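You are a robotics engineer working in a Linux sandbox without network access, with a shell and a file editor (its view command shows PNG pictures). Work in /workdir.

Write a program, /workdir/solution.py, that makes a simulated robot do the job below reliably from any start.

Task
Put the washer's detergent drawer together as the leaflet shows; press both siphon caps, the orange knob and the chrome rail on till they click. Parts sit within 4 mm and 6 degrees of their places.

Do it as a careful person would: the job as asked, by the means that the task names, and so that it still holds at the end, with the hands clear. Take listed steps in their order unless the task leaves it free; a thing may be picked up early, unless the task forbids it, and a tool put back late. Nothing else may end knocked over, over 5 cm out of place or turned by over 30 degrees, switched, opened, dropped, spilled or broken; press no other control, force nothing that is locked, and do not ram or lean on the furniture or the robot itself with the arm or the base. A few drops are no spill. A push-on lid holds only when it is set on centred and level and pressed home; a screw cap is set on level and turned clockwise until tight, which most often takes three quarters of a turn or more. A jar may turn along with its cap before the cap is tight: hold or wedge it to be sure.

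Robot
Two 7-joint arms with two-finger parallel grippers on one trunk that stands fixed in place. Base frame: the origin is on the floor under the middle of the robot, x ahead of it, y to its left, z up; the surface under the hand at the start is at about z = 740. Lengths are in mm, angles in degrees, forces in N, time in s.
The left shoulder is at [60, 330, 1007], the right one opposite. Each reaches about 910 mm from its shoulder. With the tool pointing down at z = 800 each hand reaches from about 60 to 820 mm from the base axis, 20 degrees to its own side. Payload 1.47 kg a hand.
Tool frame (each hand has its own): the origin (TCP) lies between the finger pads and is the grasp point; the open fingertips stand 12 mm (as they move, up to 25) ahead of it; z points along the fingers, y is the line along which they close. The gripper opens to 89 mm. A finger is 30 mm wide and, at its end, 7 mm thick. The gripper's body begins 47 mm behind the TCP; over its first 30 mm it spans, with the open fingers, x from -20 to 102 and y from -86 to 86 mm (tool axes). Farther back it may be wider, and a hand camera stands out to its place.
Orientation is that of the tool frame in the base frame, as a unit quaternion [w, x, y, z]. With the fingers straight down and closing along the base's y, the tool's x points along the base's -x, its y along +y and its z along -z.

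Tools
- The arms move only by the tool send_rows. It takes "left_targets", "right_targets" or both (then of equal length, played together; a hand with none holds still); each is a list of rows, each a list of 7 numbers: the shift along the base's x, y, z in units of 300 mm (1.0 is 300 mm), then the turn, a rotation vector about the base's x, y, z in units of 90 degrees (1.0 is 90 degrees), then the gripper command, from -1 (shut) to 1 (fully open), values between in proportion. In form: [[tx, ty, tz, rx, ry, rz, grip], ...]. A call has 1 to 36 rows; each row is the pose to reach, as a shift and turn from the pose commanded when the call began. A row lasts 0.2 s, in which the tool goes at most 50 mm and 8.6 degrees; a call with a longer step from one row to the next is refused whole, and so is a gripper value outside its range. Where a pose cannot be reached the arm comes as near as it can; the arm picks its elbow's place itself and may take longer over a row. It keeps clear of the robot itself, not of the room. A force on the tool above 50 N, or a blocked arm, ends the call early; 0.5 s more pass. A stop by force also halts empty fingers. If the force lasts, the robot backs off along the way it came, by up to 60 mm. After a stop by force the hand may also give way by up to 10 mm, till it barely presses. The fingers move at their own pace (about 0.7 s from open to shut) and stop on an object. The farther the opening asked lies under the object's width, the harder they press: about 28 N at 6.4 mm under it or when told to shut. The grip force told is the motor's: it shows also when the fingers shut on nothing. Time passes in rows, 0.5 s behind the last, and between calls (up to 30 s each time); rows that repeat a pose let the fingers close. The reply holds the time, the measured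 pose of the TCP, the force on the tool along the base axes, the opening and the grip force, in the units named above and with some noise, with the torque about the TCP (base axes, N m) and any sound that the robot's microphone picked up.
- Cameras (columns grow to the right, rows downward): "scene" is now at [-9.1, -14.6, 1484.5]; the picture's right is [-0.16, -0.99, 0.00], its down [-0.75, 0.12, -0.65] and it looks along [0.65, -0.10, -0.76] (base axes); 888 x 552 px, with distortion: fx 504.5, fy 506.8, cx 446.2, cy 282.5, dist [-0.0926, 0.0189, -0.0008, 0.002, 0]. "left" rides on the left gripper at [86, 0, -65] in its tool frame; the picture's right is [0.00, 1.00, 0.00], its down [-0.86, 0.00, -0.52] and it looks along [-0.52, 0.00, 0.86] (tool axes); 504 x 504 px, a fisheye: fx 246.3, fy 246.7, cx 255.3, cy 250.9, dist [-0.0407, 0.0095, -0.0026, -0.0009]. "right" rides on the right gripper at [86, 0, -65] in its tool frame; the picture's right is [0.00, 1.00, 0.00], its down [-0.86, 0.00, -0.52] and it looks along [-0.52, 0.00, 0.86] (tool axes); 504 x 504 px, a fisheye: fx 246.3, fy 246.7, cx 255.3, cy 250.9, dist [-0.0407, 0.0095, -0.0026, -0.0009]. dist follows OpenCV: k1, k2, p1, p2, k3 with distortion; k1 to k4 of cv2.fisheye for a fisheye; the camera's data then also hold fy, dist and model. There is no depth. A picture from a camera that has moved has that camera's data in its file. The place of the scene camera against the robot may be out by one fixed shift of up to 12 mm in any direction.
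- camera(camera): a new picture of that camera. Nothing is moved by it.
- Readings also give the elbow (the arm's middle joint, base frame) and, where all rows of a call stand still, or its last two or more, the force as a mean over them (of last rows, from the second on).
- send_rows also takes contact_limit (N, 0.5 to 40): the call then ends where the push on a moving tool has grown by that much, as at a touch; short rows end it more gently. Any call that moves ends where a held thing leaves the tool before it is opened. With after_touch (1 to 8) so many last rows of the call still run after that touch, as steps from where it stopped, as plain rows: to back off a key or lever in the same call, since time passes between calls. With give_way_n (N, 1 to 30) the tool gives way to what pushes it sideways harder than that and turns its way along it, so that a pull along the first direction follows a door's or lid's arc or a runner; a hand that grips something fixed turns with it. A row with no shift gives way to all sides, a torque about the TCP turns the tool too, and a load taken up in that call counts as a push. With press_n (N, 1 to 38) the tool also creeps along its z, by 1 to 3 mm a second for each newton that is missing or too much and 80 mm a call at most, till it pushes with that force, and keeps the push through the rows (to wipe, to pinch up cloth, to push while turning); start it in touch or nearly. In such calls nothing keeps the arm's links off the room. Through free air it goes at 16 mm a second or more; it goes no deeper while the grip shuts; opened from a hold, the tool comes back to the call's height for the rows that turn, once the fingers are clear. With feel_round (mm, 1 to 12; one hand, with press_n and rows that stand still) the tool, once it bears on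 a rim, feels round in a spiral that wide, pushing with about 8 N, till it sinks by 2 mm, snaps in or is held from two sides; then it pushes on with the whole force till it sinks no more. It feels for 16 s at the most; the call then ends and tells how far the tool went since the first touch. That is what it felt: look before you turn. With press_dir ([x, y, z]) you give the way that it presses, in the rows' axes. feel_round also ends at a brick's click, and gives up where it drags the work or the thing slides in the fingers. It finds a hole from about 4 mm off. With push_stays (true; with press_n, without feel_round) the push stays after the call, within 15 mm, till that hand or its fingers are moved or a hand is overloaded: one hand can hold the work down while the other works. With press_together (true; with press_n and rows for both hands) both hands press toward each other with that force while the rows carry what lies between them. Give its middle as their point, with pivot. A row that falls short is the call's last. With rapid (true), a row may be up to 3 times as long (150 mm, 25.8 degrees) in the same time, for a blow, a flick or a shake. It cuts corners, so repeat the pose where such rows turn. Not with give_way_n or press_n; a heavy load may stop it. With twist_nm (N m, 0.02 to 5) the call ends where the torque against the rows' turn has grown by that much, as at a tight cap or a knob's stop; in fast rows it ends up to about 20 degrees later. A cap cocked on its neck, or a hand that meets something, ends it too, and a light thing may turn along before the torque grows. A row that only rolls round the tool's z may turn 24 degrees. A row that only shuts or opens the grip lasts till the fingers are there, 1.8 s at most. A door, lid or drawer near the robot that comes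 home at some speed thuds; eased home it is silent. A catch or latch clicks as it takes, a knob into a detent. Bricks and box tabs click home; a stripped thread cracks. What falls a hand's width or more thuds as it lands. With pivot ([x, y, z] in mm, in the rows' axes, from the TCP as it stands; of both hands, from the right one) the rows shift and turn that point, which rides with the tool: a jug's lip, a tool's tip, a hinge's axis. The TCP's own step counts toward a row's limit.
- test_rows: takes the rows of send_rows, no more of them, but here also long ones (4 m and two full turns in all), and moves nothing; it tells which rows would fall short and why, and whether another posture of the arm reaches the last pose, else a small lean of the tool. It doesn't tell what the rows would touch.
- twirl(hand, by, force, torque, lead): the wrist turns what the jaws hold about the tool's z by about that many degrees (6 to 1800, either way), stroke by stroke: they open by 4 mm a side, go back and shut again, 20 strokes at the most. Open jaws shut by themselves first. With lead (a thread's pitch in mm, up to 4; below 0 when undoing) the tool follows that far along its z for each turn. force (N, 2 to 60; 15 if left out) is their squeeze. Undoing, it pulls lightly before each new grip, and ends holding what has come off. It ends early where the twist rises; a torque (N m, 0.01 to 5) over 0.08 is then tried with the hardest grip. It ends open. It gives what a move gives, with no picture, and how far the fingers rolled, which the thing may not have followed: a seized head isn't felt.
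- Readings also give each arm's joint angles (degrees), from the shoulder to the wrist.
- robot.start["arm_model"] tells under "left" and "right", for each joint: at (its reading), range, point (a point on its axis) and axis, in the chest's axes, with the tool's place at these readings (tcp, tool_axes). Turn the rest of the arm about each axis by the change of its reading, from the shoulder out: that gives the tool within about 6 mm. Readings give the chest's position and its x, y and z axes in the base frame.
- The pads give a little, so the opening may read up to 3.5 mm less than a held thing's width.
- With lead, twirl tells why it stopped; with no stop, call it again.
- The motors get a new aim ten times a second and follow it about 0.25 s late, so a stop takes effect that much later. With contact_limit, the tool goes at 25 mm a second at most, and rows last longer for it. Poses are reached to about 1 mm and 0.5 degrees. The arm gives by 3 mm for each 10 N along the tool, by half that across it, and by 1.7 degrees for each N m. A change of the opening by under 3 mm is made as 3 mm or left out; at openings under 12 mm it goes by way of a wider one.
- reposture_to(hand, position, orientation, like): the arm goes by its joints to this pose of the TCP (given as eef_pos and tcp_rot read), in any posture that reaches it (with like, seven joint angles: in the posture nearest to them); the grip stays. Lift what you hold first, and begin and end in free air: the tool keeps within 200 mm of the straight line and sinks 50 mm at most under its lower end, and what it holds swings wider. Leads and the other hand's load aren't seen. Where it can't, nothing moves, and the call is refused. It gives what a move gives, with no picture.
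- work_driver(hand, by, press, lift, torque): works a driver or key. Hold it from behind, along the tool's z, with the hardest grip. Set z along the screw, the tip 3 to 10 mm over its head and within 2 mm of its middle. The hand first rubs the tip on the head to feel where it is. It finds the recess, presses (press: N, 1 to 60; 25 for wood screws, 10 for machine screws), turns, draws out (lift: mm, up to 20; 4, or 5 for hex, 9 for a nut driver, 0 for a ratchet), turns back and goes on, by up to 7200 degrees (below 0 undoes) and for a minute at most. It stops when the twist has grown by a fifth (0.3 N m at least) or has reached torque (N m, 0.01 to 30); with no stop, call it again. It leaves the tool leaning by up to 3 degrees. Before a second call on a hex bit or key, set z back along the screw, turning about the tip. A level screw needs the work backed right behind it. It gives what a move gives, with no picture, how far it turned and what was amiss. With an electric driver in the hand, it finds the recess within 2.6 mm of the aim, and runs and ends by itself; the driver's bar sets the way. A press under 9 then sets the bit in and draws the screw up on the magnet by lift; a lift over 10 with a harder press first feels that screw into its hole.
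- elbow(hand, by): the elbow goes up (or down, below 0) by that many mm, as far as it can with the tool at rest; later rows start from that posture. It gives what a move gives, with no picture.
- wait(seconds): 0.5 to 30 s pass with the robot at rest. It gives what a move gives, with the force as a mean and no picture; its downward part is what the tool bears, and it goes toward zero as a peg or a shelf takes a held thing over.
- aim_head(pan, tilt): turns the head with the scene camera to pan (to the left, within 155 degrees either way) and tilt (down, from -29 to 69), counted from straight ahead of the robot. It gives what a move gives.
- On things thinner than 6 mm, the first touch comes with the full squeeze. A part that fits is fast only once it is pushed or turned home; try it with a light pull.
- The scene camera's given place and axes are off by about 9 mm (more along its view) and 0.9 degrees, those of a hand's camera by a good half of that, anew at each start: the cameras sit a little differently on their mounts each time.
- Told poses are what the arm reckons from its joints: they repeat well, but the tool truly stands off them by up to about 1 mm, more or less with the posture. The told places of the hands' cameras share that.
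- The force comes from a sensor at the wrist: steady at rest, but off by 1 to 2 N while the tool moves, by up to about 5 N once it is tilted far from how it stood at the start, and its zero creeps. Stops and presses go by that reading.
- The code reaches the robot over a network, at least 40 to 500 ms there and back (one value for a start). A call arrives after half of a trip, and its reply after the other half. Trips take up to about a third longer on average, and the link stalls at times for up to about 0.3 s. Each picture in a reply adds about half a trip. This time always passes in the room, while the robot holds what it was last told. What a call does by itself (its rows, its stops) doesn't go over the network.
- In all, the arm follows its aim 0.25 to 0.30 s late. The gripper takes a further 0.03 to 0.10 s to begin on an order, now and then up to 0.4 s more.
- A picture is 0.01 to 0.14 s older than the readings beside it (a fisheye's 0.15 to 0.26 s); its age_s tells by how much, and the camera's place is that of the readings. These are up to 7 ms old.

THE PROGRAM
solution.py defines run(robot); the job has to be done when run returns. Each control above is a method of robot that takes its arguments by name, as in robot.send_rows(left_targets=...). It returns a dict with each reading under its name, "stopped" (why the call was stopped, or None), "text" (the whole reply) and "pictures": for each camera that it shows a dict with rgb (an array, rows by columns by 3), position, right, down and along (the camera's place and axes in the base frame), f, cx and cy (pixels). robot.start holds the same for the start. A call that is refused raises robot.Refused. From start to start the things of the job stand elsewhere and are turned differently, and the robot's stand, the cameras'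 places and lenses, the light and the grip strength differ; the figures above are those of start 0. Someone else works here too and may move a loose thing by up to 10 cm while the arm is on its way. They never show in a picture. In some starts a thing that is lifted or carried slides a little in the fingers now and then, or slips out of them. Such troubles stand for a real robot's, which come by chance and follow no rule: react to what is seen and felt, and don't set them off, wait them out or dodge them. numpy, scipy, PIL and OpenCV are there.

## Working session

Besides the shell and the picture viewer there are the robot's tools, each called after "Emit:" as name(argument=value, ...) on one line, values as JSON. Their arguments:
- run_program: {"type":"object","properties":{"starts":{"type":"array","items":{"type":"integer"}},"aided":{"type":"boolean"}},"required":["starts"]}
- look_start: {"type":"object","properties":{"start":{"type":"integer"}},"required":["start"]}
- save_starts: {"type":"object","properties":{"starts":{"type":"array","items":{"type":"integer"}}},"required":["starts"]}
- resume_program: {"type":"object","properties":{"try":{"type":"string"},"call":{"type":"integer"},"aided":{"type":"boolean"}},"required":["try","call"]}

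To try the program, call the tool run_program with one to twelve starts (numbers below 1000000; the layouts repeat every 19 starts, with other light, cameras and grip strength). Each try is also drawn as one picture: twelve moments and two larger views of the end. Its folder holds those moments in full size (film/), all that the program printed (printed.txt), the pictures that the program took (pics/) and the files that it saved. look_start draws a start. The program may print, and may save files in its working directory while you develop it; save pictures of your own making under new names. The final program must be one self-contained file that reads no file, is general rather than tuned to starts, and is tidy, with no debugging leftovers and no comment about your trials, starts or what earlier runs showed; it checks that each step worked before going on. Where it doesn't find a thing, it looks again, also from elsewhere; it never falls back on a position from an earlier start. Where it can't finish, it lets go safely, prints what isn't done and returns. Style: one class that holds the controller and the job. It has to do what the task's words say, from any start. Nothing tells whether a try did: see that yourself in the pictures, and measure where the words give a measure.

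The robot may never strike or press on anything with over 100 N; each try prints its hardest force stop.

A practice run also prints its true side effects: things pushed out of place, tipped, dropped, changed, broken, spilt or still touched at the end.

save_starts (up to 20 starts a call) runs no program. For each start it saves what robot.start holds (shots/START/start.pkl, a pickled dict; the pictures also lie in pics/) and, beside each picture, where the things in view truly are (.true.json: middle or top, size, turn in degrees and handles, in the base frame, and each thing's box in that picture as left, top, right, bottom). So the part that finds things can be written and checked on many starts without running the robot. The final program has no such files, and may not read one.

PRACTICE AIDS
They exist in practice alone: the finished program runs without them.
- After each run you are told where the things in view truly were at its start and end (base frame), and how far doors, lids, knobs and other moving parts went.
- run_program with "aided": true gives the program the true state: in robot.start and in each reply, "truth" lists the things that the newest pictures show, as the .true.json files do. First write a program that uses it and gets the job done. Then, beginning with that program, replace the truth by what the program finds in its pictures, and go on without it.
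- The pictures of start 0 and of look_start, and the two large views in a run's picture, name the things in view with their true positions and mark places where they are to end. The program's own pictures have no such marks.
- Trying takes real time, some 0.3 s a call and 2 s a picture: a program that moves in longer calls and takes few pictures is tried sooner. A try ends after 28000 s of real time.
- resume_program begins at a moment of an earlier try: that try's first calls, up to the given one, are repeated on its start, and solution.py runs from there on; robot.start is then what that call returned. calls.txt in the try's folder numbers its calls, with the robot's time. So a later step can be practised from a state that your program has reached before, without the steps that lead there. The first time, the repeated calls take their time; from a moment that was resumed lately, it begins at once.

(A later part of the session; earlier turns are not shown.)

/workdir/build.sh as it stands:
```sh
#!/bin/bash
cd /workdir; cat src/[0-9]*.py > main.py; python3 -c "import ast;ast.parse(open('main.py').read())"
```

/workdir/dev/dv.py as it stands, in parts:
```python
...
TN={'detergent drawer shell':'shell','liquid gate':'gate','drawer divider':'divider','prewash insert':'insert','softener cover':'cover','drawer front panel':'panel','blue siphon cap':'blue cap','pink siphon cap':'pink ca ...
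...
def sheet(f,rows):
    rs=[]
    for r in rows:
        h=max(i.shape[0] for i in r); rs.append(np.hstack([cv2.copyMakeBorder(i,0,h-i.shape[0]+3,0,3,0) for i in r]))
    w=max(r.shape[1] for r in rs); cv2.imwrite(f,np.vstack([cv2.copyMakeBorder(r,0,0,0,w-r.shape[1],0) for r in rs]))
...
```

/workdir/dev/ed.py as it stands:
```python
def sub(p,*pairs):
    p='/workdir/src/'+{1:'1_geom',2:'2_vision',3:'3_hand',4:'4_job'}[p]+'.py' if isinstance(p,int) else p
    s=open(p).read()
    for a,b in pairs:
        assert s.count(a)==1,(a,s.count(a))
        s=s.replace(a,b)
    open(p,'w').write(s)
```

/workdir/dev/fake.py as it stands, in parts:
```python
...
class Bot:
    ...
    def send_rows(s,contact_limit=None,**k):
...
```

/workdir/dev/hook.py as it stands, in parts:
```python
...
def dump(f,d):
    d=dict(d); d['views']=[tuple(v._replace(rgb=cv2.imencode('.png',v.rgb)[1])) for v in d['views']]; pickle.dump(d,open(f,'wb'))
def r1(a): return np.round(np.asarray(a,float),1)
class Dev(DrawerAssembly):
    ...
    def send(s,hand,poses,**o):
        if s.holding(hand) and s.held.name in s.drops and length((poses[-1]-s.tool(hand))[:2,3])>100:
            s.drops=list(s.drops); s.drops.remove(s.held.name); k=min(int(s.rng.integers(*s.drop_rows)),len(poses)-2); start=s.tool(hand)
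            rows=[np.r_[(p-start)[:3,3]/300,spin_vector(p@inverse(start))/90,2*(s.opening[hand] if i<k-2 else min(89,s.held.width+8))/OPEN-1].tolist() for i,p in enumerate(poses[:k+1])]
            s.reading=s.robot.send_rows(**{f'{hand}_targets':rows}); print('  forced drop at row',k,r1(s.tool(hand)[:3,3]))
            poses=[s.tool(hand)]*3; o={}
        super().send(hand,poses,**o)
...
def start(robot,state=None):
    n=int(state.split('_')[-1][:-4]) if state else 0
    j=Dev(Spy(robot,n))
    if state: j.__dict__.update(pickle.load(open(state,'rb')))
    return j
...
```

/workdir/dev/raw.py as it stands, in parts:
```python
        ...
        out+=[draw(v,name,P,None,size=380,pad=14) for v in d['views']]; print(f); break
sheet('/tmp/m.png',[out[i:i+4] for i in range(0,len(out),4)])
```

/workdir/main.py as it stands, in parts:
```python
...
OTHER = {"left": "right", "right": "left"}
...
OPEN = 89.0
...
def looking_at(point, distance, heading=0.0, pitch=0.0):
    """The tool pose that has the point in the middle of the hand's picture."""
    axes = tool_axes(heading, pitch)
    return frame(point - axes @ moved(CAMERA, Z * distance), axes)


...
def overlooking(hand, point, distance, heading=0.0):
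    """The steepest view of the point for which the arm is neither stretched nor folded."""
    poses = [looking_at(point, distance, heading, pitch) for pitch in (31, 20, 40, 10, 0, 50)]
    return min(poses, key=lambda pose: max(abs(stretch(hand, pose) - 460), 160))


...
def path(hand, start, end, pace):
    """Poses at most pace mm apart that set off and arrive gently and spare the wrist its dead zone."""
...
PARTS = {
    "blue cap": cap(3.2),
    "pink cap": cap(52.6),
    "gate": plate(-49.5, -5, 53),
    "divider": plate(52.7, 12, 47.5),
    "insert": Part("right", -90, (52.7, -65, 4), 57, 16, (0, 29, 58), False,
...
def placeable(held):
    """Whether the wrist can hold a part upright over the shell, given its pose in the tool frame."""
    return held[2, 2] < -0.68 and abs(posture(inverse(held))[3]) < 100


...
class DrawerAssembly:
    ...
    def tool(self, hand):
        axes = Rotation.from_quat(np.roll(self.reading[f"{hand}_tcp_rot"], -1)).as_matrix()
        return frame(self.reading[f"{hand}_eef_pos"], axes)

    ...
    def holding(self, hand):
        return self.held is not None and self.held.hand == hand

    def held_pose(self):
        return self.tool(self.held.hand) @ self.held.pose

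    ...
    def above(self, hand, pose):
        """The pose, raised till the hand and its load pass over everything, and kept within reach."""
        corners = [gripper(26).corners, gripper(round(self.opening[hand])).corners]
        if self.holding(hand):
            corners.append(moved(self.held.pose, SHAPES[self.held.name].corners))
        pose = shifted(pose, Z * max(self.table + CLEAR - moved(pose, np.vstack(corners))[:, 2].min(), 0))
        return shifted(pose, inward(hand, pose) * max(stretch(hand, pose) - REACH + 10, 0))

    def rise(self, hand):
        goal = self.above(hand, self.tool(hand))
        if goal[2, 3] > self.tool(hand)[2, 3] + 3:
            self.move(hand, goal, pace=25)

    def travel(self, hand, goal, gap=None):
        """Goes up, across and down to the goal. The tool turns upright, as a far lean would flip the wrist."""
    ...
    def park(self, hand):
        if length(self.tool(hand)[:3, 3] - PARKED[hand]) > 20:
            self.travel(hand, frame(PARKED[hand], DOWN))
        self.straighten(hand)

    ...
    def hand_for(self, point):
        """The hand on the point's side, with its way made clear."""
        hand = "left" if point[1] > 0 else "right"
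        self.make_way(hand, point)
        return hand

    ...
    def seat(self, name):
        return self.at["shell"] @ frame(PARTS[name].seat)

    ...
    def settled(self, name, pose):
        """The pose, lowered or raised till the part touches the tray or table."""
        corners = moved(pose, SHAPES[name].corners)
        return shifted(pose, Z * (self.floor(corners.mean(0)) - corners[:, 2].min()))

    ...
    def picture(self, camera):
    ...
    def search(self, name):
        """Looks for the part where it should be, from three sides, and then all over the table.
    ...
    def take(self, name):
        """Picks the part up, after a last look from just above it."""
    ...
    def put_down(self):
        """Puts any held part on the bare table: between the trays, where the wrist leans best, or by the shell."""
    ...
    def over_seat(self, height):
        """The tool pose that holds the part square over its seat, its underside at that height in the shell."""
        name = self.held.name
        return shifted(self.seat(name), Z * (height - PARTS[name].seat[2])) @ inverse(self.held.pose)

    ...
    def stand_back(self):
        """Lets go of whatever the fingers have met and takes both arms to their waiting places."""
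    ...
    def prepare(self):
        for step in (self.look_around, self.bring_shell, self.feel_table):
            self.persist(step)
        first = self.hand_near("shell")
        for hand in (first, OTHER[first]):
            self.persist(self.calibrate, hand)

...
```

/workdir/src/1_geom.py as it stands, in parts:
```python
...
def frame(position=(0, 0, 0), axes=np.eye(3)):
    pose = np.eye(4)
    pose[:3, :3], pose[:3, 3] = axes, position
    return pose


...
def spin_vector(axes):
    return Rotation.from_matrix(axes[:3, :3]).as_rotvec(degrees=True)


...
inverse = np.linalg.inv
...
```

View /workdir/runs/018_start114/film.png

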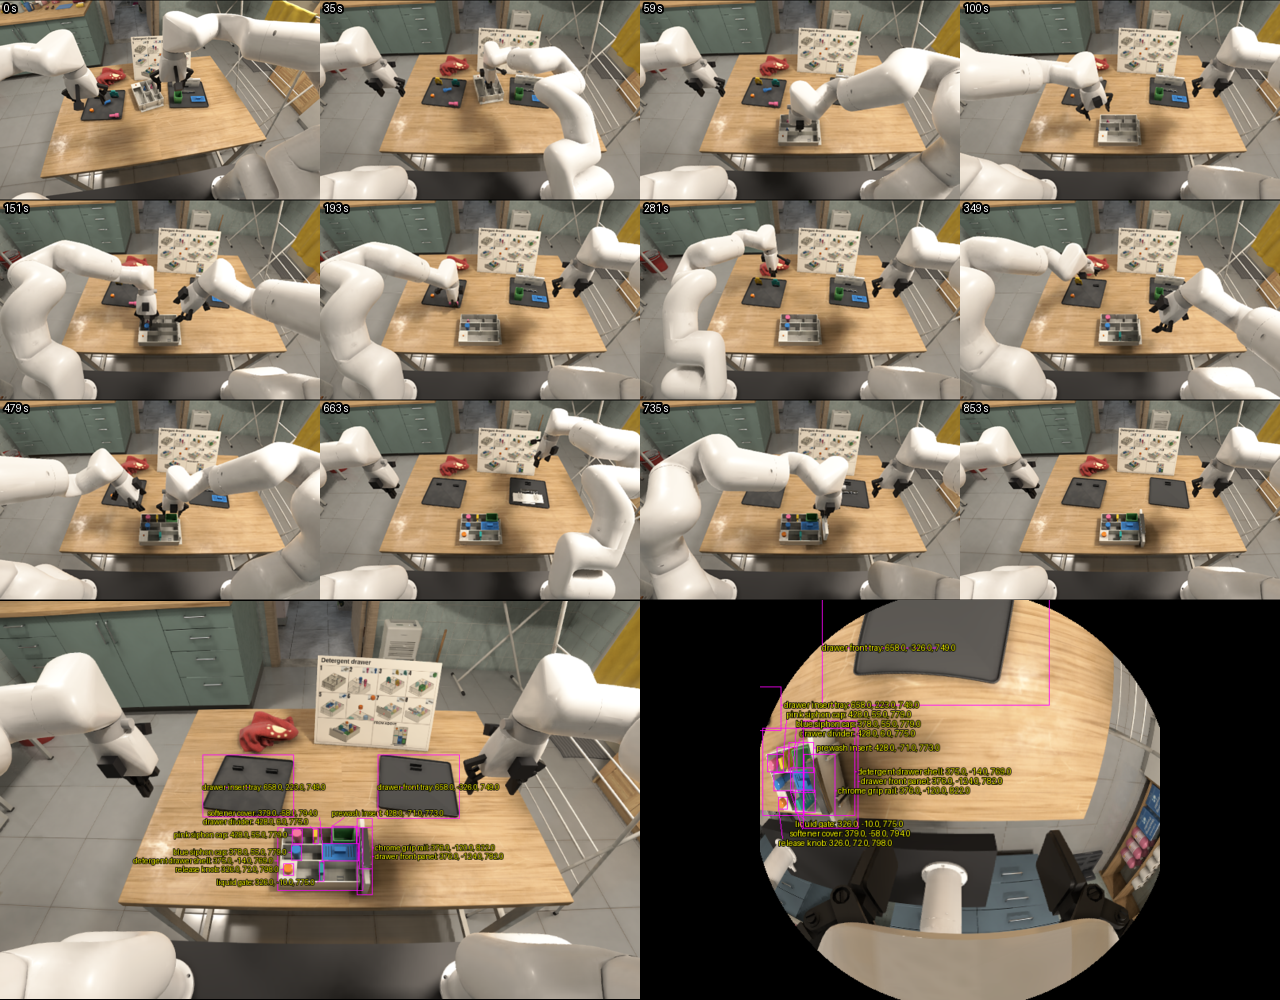

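```bash
cd /workdir && cat > dev/pics.py <<'E'
"pics.py RUN t0 t1 [size] : contact sheet of the program's pictures between two robot times"
from dv import *
d=glob.glob('/workdir/runs/'+sys.argv[1]+'*')[0]; t0,t1=float(sys.argv[2]),float(sys.argv[3]); size=int(sys.argv[4]) if len(sys.argv)>4 else 380
calls=[l.split() for l in open(d+'/calls.txt') if l[0].isdigit()]; times=[(int(c[0]),float(c[1])) for c in calls if c[3]=='camera']
fs=[f for f in sorted(glob.glob(d+'/pics/*.png')) if not f.split('/')[-1].startswith('000')]
if len(fs)!=len(times): print('mismatch',len(fs),len(times),fs[:4],times[:4])
out=[]
for f,(n,t) in zip(fs,times):
    if t0<=t<=t1:
        im=cv2.imread(f); im=cv2.resize(im,(size,size),interpolation=cv2.INTER_AREA); cv2.putText(im,f'{f.split("/")[-1][:-4]} c{n} {t:.0f}s',(2,12),0,.45,(0,255,255),1); out.append(im)
k=1520//size; sheet('/tmp/m.png',[out[i:i+k] for i in range(0,len(out),k)]); print(len(out))
E
head -14 runs/018_start114/calls.txt; ls runs/018_start114/pics | head -20 | tr '\n' ' '; python3 dev/pics.py 018_start114 600 740 300
```

```text
1 2.0 s send_rows
2 6.1 s reposture_to
3 8.4 s send_rows
4 12.1 s reposture_to
5 13.3 s aim_head
6 13.4 s camera
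7 21.6 s send_rows
8 21.7 s camera
9 25.6 s send_rows
10 29.1 s send_rows
11 30.8 s send_rows
12 30.9 s camera
13 32.1 s send_rows
14 34.7 s send_rows
000_left.json 000_left.png 000_right.json 000_right.png 000_scene.json 000_scene.png 008_scene.json 008_scene.png 011_right.json 011_right.png 016_right.json 016_right.png 031_right.json 031_right.png 039_right.json 039_right.png 043_right.json 043_right.png 047_right.json 047_right.png 15
```

View /tmp/m.png

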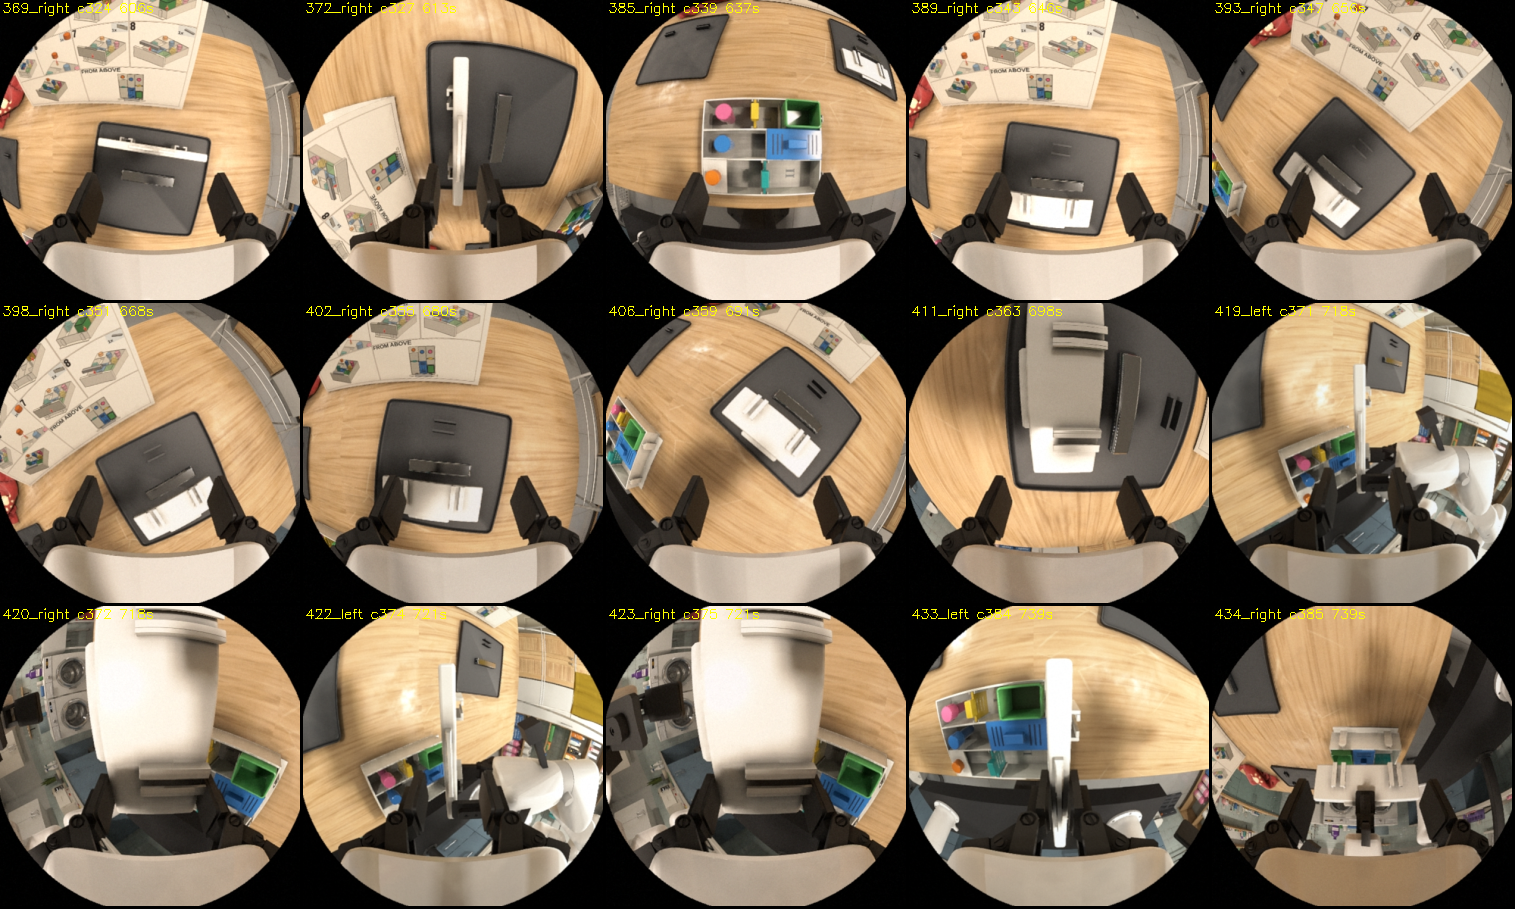

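```bash
cd /workdir && python3 dev/pics.py 018_start113 300 480 300; awk '$2>300 && $2<375' runs/018_start113/calls.txt | tr '\n' ';'
```

```text
35
152 301.1 s send_rows;153 301.2 s camera;154 305.4 s send_rows;155 306.6 s reposture_to;156 309.7 s send_rows;157 309.8 s camera;158 314.2 s send_rows;159 316.5 s send_rows;160 316.6 s camera;161 320.8 s send_rows;162 322.7 s reposture_to;163 325.7 s send_rows;164 325.8 s camera;165 330.0 s send_rows;166 331.2 s reposture_to;167 333.5 s send_rows;168 333.5 s camera;169 337.2 s send_rows;170 337.3 s camera;171 339.9 s send_rows;172 342.1 s send_rows;173 342.2 s camera;174 345.7 s send_rows;175 345.8 s camera;176 349.4 s send_rows;177 349.5 s camera;178 351.9 s send_rows;179 352.0 s camera;180 356.5 s send_rows;181 358.7 s send_rows;182 358.8 s camera;183 362.2 s send_rows;184 364.2 s reposture_to;185 366.0 s send_rows;186 366.1 s camera;187 369.5 s send_rows;188 369.6 s camera;189 373.8 s send_rows;190 373.9 s camera;
```

View /tmp/m.png

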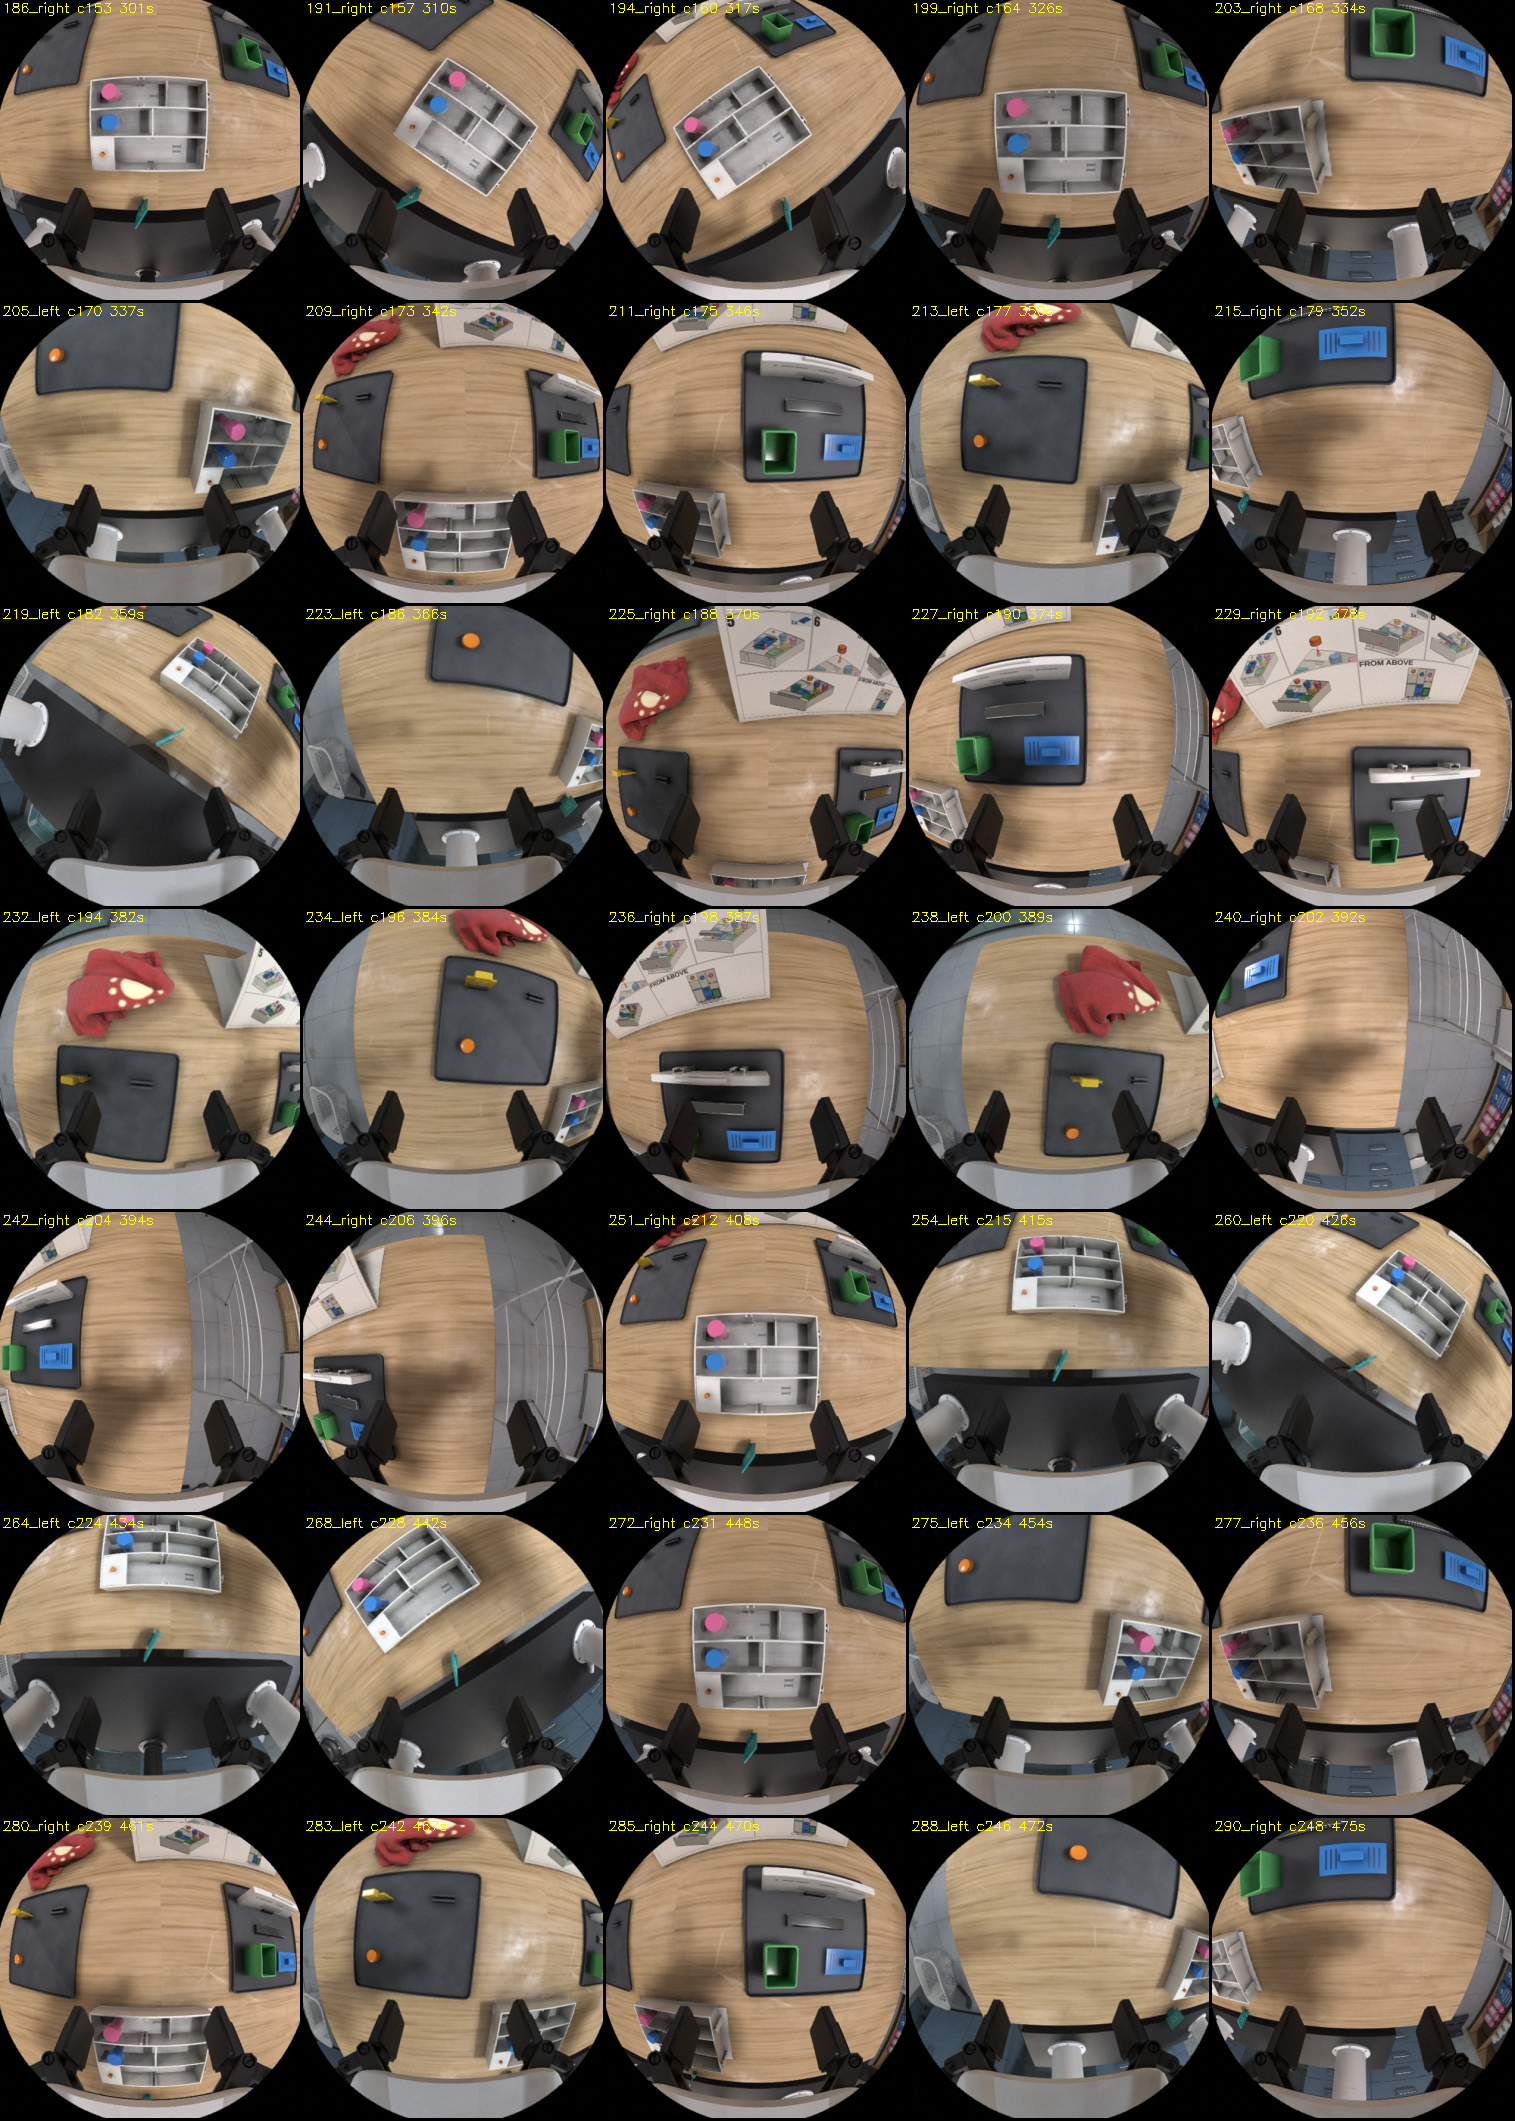

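```bash
cd /workdir
awk '$2>262 && $2<302' runs/018_start113/calls.txt | tr '\n' ';'; echo; awk '$2>605 && $2<640' runs/018_start114/calls.txt | tr '\n' ';'; echo; python3 dev/pics.py 018_start115 560 760 250
```

```text
132 262.3 s send_rows;133 263.3 s send_rows;134 265.8 s send_rows;135 265.8 s camera;136 268.3 s send_rows;137 272.1 s send_rows;138 272.2 s camera;139 274.0 s send_rows;140 276.2 s send_rows;141 277.6 s send_rows;142 279.3 s send_rows;143 281.1 s send_rows;144 284.7 s send_rows;145 287.7 s send_rows;146 288.6 s reposture_to;147 289.4 s reposture_to;148 292.5 s send_rows;149 292.6 s camera;150 296.6 s send_rows;151 298.1 s reposture_to;152 301.1 s send_rows;153 301.2 s camera;
323 606.3 s send_rows;324 606.4 s camera;325 608.9 s send_rows;326 612.9 s send_rows;327 613.0 s camera;328 616.3 s send_rows;329 618.5 s send_rows;330 619.7 s send_rows;331 621.4 s send_rows;332 622.4 s send_rows;333 625.2 s send_rows;334 626.9 s send_rows;335 628.0 s reposture_to;336 630.8 s send_rows;337 633.7 s reposture_to;338 636.7 s send_rows;339 636.8 s camera;
20
```

View /tmp/m.png

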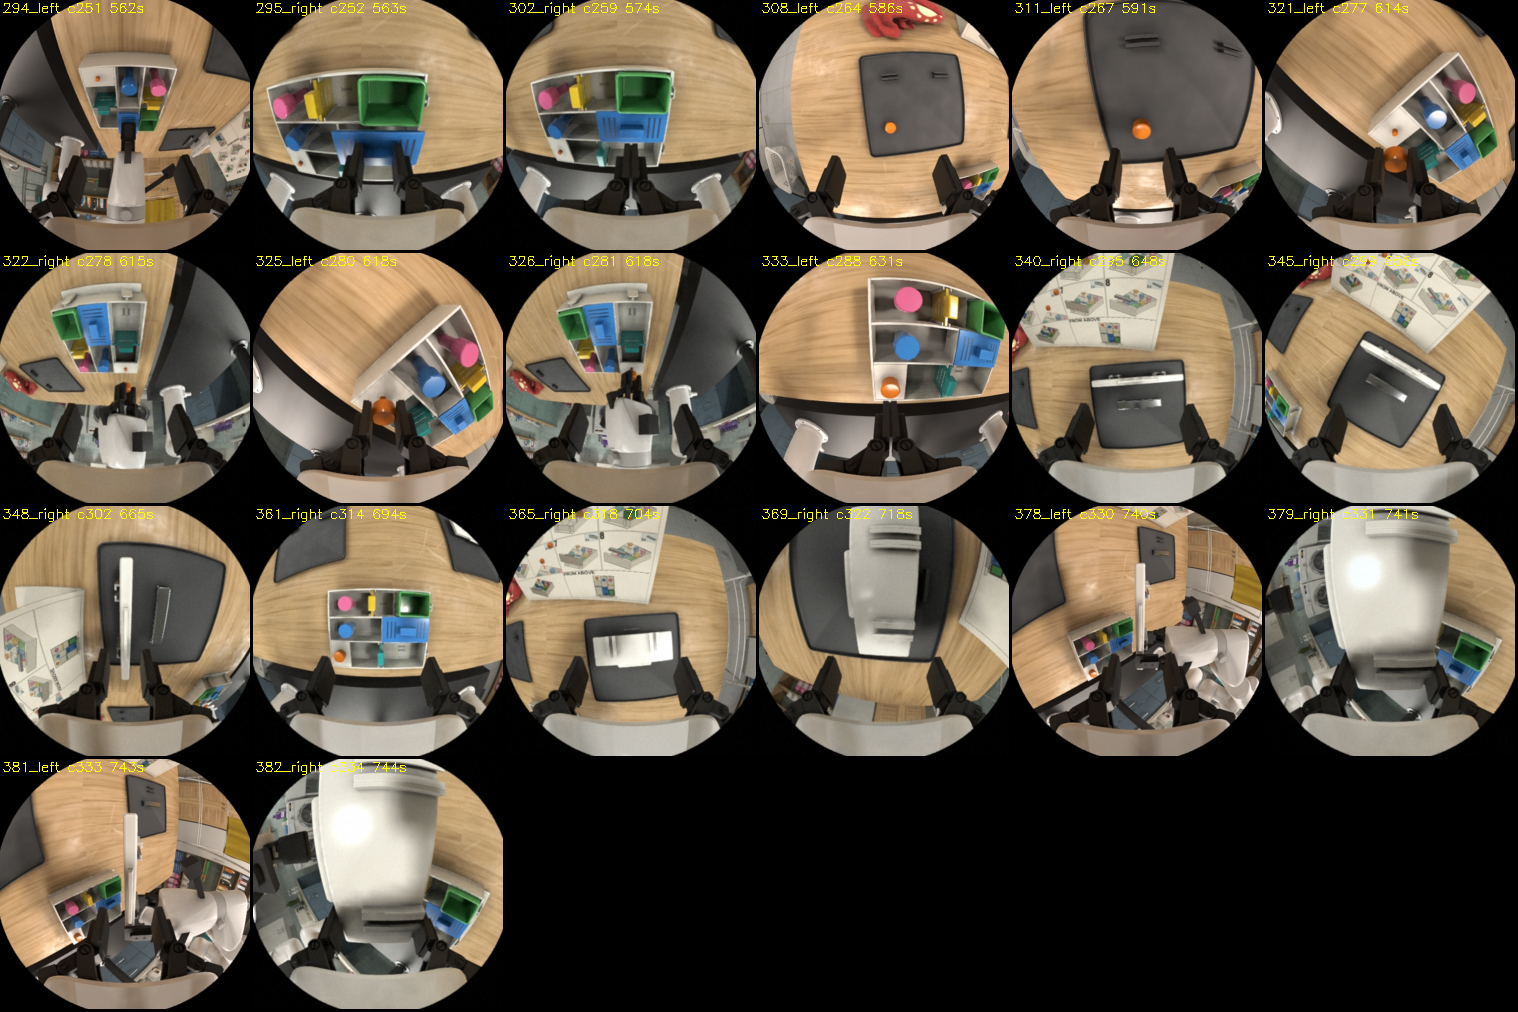

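```bash
cd /workdir && python3 - <<'E'
import cv2,numpy as np
def c(f,x0,y0,x1,y1,s): return cv2.resize(cv2.imread('runs/'+f+'.png')[y0:y1,x0:x1],None,fx=s,fy=s,interpolation=cv2.INTER_CUBIC)
a=c('018_start114/pics/411_right',160,0,400,320,2); b=c('018_start114/pics/433_left',190,70,330,390,2); d=c('018_start114/pics/420_right',120,0,400,320,2)
cv2.imwrite('/tmp/m.png',np.hstack([a,b,d]))
E
```

```text
(no output)
```

View /tmp/m.png

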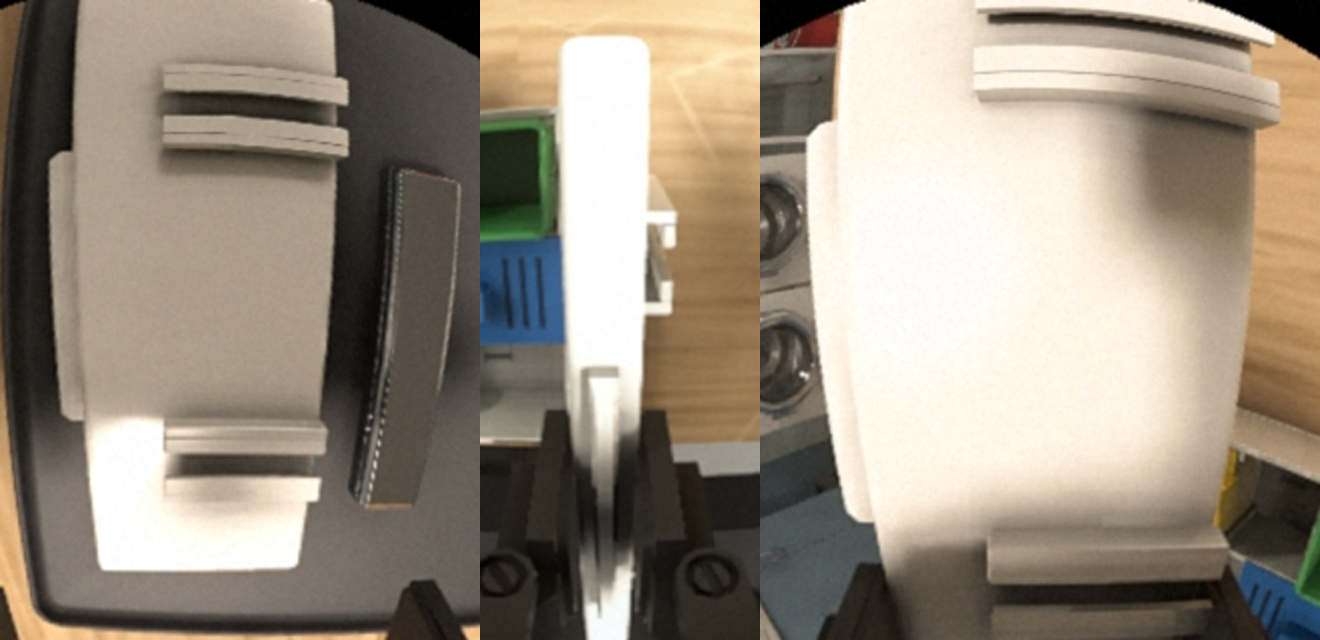

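```bash
cd /workdir && python3 - <<'E'
import sys; sys.path.insert(0,'dev')
from ed import sub
sub(4,("""        poses = path(hand, self.tool(hand), goal, pace)
        if len(poses) > 22:""","""        poses = path(hand, self.tool(hand), goal, min(pace, CARRY) if self.holding(hand) else pace)
        if len(poses) > 22:"""),
("""CROSS_WALL = ""","""CARRY = 20.0  # the longest step of a row with a part in the hand
CROSS_WALL = """))
E
./build.sh; cat > dev/collect.py <<'E'
from hook import *
def collect(robot):
    j=start(robot); real=sys.stdout; sys.stdout=open('log.txt','w',buffering=1); rng=np.random.default_rng()
    j.prepare()
    def true(r,name): return next((t for t in r.get('truth',[]) if TN.get(t['name'])==name),None)
    for name in rng.permutation(list(PARTS)):
        name=str(name)
        try:
            j.search(name); j.take(name); hand=j.held.hand; j.park(OTHER[hand]); j.rise(hand)
            goal=j.above(hand,j.over_seat(PARTS[name].entry)) if placeable(j.held.pose) else frame(np.r_[j.seat(name)[:2,3],j.tool(hand)[2,3]],j.tool(hand)[:3,:3])
            poses=path(hand,j.tool(hand),goal,CARRY); k=int(rng.integers(2,min(len(poses),34))); st=j.tool(hand)
            rows=[np.r_[(p-st)[:3,3]/300,spin_vector(p@inverse(st))/90,2*(j.opening[hand] if i<k-2 else min(89,j.held.width+8))/OPEN-1].tolist() for i,p in enumerate(poses[:k+2])]
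            j.reading=j.robot.send_rows(**{f'{hand}_targets':rows}); last=j.held_pose(); j.held=None; j.opening[hand]=OPEN; j.fallen.add(name)
            j.stand_back(); scene=j.picture('scene'); t=true(j.robot.camera(camera='scene'),name)
            print('DROP',name,k,len(poses),r1(last[:3,3]),t)
            c=np.array(t['centre']) if t else j.settled(name,last)[:3,3]
            if c[2]<700: continue
            hand=j.hand_for(c); views=[]
            for P in (overlooking(hand,c,270),looking_at(c,230,60,0),looking_at(c,230,-60,0),looking_at(c,260,0,62)):
                with suppress(Setback):
                    j.travel(hand,j.above(hand,P),gap=OPEN); views.append(j.picture(hand))
            t=true(j.robot.camera(camera=hand),name) or t
            dump(f'drop_{name.replace(" ","_")}.pkl',dict(views=views,scene=tuple(scene._replace(rgb=None)),name=name,truth=t,last=last,at=dict(j.at),table=j.table,bench=j.bench,hand=hand,frac=k/len(poses)))
        except (Setback,robot.Refused) as e:
            print('SKIP',name,e)
            with suppress(Setback,robot.Refused): j.put_down()
            j.stand_back()
    sys.stdout.close(); sys.stdout=real
E
cat > solution.py <<'E'
import sys; sys.path.insert(0,'/workdir/dev')
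from collect import *
def run(robot): collect(robot)
E
```

```text
(no output)
```

Emit:
run_program(starts=[95,97,99,101,103,106], aided=true)

```text
start 95: the program ran to its end; ended at 578 s after 302 calls; force stops 0; side effects: none; picture: runs/019_start95/film.png
truly, at the start (base frame, mm): detergent drawer shell middle [677.0, -59.0, 769.0], turned -78.0 degrees; liquid gate middle [710.0, 157.0, 775.0], turned -97.0 degrees; drawer divider middle [725.0, 276.0, 775.0], turned -97.0 degrees; prewash insert middle [614.0, -249.0, 773.0], turned -99.0 degrees; softener cover middle [594.0, -383.0, 756.0], turned -9.0 degrees; drawer front panel middle [736.0, -338.0, 782.0], turned -99.0 degrees; blue siphon cap middle [664.0, 208.0, 757.0], turned -72.0 degrees; pink siphon cap middle [549.0, 155.0, 757.0], turned 85.0 degrees; release knob middle [617.0, 299.0, 752.0], turned -97.0 degrees; chrome grip rail middle [673.0, -329.0, 751.0], turned -99.0 degrees; drawer insert tray middle [658.0, 223.0, 749.0], turned -97.0 degrees
truly, at the end (base frame, mm): detergent drawer shell middle [382.0, -9.0, 769.0], turned 0.0 degrees; liquid gate middle [509.0, -86.0, 745.0], turned -25.0 degrees; drawer divider middle [398.0, 171.0, 745.0], turned 56.0 degrees; prewash insert middle [684.0, -57.0, 770.0], turned 26.0 degrees; softener cover middle [573.0, -353.0, 756.0], turned -9.0 degrees; drawer front panel middle [484.0, -248.0, 758.0], turned -71.0 degrees; blue siphon cap middle [470.0, 207.0, 752.0], turned -115.0 degrees; pink siphon cap middle [475.0, -48.0, 753.0], turned 177.0 degrees; release knob middle [564.0, 256.0, 752.0], turned -95.0 degrees; chrome grip rail middle [479.0, -152.0, 762.0], turned -29.0 degrees;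 drawer insert tray middle [656.0, 224.0, 749.0], turned -98.0 degrees; drawer front tray middle [657.0, -326.0, 749.0], turned -99.0 degrees

start 97: the program ran to its end; ended at 582 s after 311 calls; force stops 0; side effects: none; picture: runs/019_start97/film.png
truly, at the start (base frame, mm): detergent drawer shell middle [622.0, 39.0, 769.0], turned -97.0 degrees; liquid gate middle [673.0, 256.0, 775.0], turned -90.0 degrees; drawer divider middle [674.0, 376.0, 775.0], turned -90.0 degrees; prewash insert middle [545.0, -158.0, 773.0], turned -84.0 degrees; softener cover middle [558.0, -292.0, 756.0], turned 6.0 degrees; drawer front panel middle [685.0, -214.0, 782.0], turned -84.0 degrees; blue siphon cap middle [616.0, 255.0, 757.0], turned 47.0 degrees; pink siphon cap middle [636.0, 361.0, 757.0], turned 83.0 degrees; release knob middle [564.0, 387.0, 752.0], turned -90.0 degrees; chrome grip rail middle [621.0, -221.0, 751.0], turned -84.0 degrees; drawer insert tray middle [613.0, 316.0, 749.0], turned -90.0 degrees; drawer front tray middle [606.0, -222.0, 749.0], turned -84.0 degrees
truly, at the end (base frame, mm): detergent drawer shell middle [336.0, -9.0, 769.0], turned 0.0 degrees; liquid gate middle [603.0, 278.0, 760.0], turned 14.0 degrees; drawer divider middle [387.0, 27.0, 776.0], turned -29.0 degrees; prewash insert middle [419.0, -135.0, 780.0], turned 76.0 degrees; softener cover middle [450.0, -180.0, 752.0], turned -4.0 degrees; drawer front panel middle [761.0, -198.0, 754.0], turned -75.0 degrees; blue siphon cap middle [622.0, 253.0, 756.0], turned -13.0 degrees; pink siphon cap middle [484.0, 168.0, 767.0], turned -149.0 degrees; release knob middle [435.0, 128.0, 748.0], turned -75.0 degrees; chrome grip rail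 middle [627.0, -220.0, 751.0], turned -89.0 degrees; drawer front tray middle [606.0, -221.0, 749.0], turned -84.0 degrees; drawer insert tray middle [614.0, 317.0, 749.0], turned -91.0 degrees; detergent drawer leaflet middle [881.0, 3.0, 873.0], turned -85.0 degrees

start 99: the program ran to its end; ended at 683 s after 312 calls; force stops 0; side effects: none; picture: runs/019_start99/film.png
truly, at the start (base frame, mm): detergent drawer shell middle [650.0, -44.0, 769.0], turned 96.0 degrees; liquid gate middle [710.0, 147.0, 775.0], turned -89.0 degrees; drawer divider middle [708.0, 267.0, 775.0], turned -89.0 degrees; prewash insert middle [603.0, -241.0, 773.0], turned -91.0 degrees; softener cover middle [599.0, -376.0, 756.0], turned -1.0 degrees; drawer front panel middle [735.0, -314.0, 782.0], turned -91.0 degrees; blue siphon cap middle [564.0, 220.0, 757.0], turned 29.0 degrees; pink siphon cap middle [571.0, 115.0, 756.0], turned 69.0 degrees; release knob middle [598.0, 276.0, 752.0], turned -89.0 degrees; chrome grip rail middle [671.0, -313.0, 751.0], turned -91.0 degrees; hand towel middle [616.0, -759.0, 1173.0], its own corners [[495.0, -762.0, 1045.0], [734.0, -769.0, 1047.0], [732.0, -746.0, 1055.0], [498.0, -751.0, 1056.0]], 6% lying open; drawer insert tray middle [649.0, 206.0, 749.0], turned -89.0 degrees
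truly, at the end (base frame, mm):

start 101: the program ran to its end; ended at 674 s after 354 calls; force stops 0; side effects: none; picture: runs/019_start101/film.png
truly, at the start (base frame, mm): detergent drawer shell middle [576.0, -14.0, 769.0], turned 82.0 degrees; liquid gate middle [661.0, 172.0, 775.0], turned -90.0 degrees; drawer divider middle [661.0, 292.0, 775.0], turned -90.0 degrees; prewash insert middle [553.0, -207.0, 773.0], turned -84.0 degrees; softener cover middle [568.0, -342.0, 756.0], turned 6.0 degrees; drawer front panel middle [694.0, -262.0, 782.0], turned -84.0 degrees; blue siphon cap middle [521.0, 204.0, 757.0], turned 124.0 degrees; pink siphon cap middle [574.0, 250.0, 757.0], turned 14.0 degrees; release knob middle [551.0, 302.0, 752.0], turned -90.0 degrees; chrome grip rail middle [630.0, -269.0, 751.0], turned -84.0 degrees; drawer insert tray middle [601.0, 232.0, 749.0], turned -90.0 degrees; drawer front tray middle [615.0, -271.0, 749.0], turned -84.0 degrees
truly, at the end (base frame, mm): detergent drawer shell middle [345.0, -8.0, 769.0], turned 0.0 degrees; liquid gate middle [590.0, -75.0, 767.0], turned 114.0 degrees; drawer divider middle [398.0, 12.0, 760.0], turned 0.0 degrees; prewash insert middle [553.0, -207.0, 773.0], turned -82.0 degrees; softener cover middle [503.0, -242.0, 762.0], turned 7.0 degrees; drawer front panel middle [645.0, -202.0, 765.0], turned -65.0 degrees; blue siphon cap middle [343.0, 65.0, 796.0], turned 26.0 degrees; pink siphon cap middle [541.0, 138.0, 756.0], turned -91.0 degrees; release knob middle [407.0, 246.0, 752.0], turned -135.0 degrees; chrome grip rail middle [630.0, -269.0, 751.0], turned -84.0 degrees; drawer front tray middle [615.0, -271.0, 749.0], turned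 -84.0 degrees; drawer insert tray middle [600.0, 233.0, 749.0], turned -92.0 degrees

start 103: the program ran to its end; ended at 579 s after 303 calls; force stops 0; side effects: none; picture: runs/019_start103/film.png
truly, at the start (base frame, mm): detergent drawer shell middle [608.0, -16.0, 769.0], turned 98.0 degrees; liquid gate middle [684.0, 172.0, 775.0], turned -87.0 degrees; drawer divider middle [677.0, 292.0, 775.0], turned -87.0 degrees; prewash insert middle [551.0, -210.0, 773.0], turned -83.0 degrees; softener cover middle [567.0, -344.0, 756.0], turned 7.0 degrees; drawer front panel middle [692.0, -263.0, 782.0], turned -83.0 degrees; blue siphon cap middle [602.0, 159.0, 757.0], turned -60.0 degrees; pink siphon cap middle [572.0, 217.0, 757.0], turned -73.0 degrees; release knob middle [567.0, 296.0, 752.0], turned -87.0 degrees; chrome grip rail middle [629.0, -271.0, 751.0], turned -83.0 degrees; drawer front tray middle [614.0, -273.0, 749.0], turned -83.0 degrees
truly, at the end (base frame, mm): detergent drawer shell middle [355.0, 2.0, 769.0], turned 0.0 degrees; liquid gate middle [685.0, 172.0, 775.0], turned -86.0 degrees; drawer divider middle [506.0, 65.0, 745.0], turned -92.0 degrees; prewash insert middle [408.0, -54.0, 773.0], turned 0.0 degrees; softener cover middle [524.0, -282.0, 756.0], turned 0.0 degrees; drawer front panel middle [747.0, -253.0, 759.0], turned -98.0 degrees; blue siphon cap middle [450.0, 92.0, 753.0], turned 169.0 degrees; pink siphon cap middle [575.0, 199.0, 757.0], turned -160.0 degrees; release knob middle [328.0, 361.0, 748.0], turned -48.0 degrees; chrome grip rail middle [375.0, -124.0, 747.0], turned -5.0 degrees; drawer insert tray middle [621.0, 228.0, 749.0], turned -86.0 degrees; drawer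 front tray middle [613.0, -273.0, 749.0], turned -83.0 degrees

start 106: the program ran to its end; ended at 555 s after 287 calls; force stops 0; side effects: none; picture: runs/019_start106/film.png
truly, at the start (base frame, mm): detergent drawer shell middle [640.0, -42.0, 769.0], turned 103.0 degrees; liquid gate middle [713.0, 178.0, 775.0], turned -90.0 degrees; drawer divider middle [713.0, 298.0, 775.0], turned -90.0 degrees; prewash insert middle [593.0, -239.0, 773.0], turned -82.0 degrees; softener cover middle [611.0, -373.0, 756.0], turned 8.0 degrees; drawer front panel middle [735.0, -291.0, 782.0], turned -82.0 degrees; blue siphon cap middle [635.0, 158.0, 757.0], turned -108.0 degrees; pink siphon cap middle [611.0, 214.0, 757.0], turned 151.0 degrees; release knob middle [603.0, 308.0, 752.0], turned -90.0 degrees; chrome grip rail middle [671.0, -299.0, 751.0], turned -82.0 degrees; hand towel middle [616.0, -709.0, 1173.0], its own corners [[495.0, -712.0, 1045.0], [734.0, -719.0, 1047.0], [732.0, -696.0, 1055.0], [498.0, -701.0, 1056.0]], 6% lying open; drawer insert tray middle [653.0, 238.0, 749.0], turned -90.0 degrees
truly, at the end (base frame, mm): detergent drawer shell middle [406.0, -9.0, 769.0], turned 1.0 degrees; liquid gate middle [611.0, -128.0, 745.0], turned -7.0 degrees; drawer divider middle [725.0, -45.0, 745.0], turned 25.0 degrees; prewash insert middle [476.0, -135.0, 772.0], turned 123.0 degrees; softener cover middle [468.0, -194.0, 753.0], turned -57.0 degrees; drawer front panel middle [635.0, -256.0, 766.0], turned -92.0 degrees; blue siphon cap middle [572.0, 119.0, 760.0], turned 26.0 degrees; pink siphon cap middle [566.0, 233.0, 756.0], turned 74.0 degrees; release knob middle [594.0, 302.0, 752.0], turned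 -93.0 degrees; chrome grip rail middle [675.0, -299.0, 751.0], turned -85.0 degrees; drawer insert tray middle [652.0, 238.0, 749.0], turned -91.0 degrees; drawer front tray middle [656.0, -301.0, 749.0], turned -82.0 degrees; hand towel middle [616.0, -709.0, 1173.0], its own corners [[495.0, -712.0, 1045.0], [734.0, -719.0, 1047.0], [732.0, -696.0, 1055.0], [498.0, -701.0, 1056.0]], 6% lying open; small red t-shirt middle [909.0, 249.0, 764.0], its own corners (two of the hem, then the upper outer ends) [[916.0, 220.0, 741.0], [928.0, 242.0, 741.0], [886.0, 299.0, 741.0], [989.0, 233.0, 747.0]], the middle of its top edge [848.0, 249.0, 750.0], 23% lying open
```

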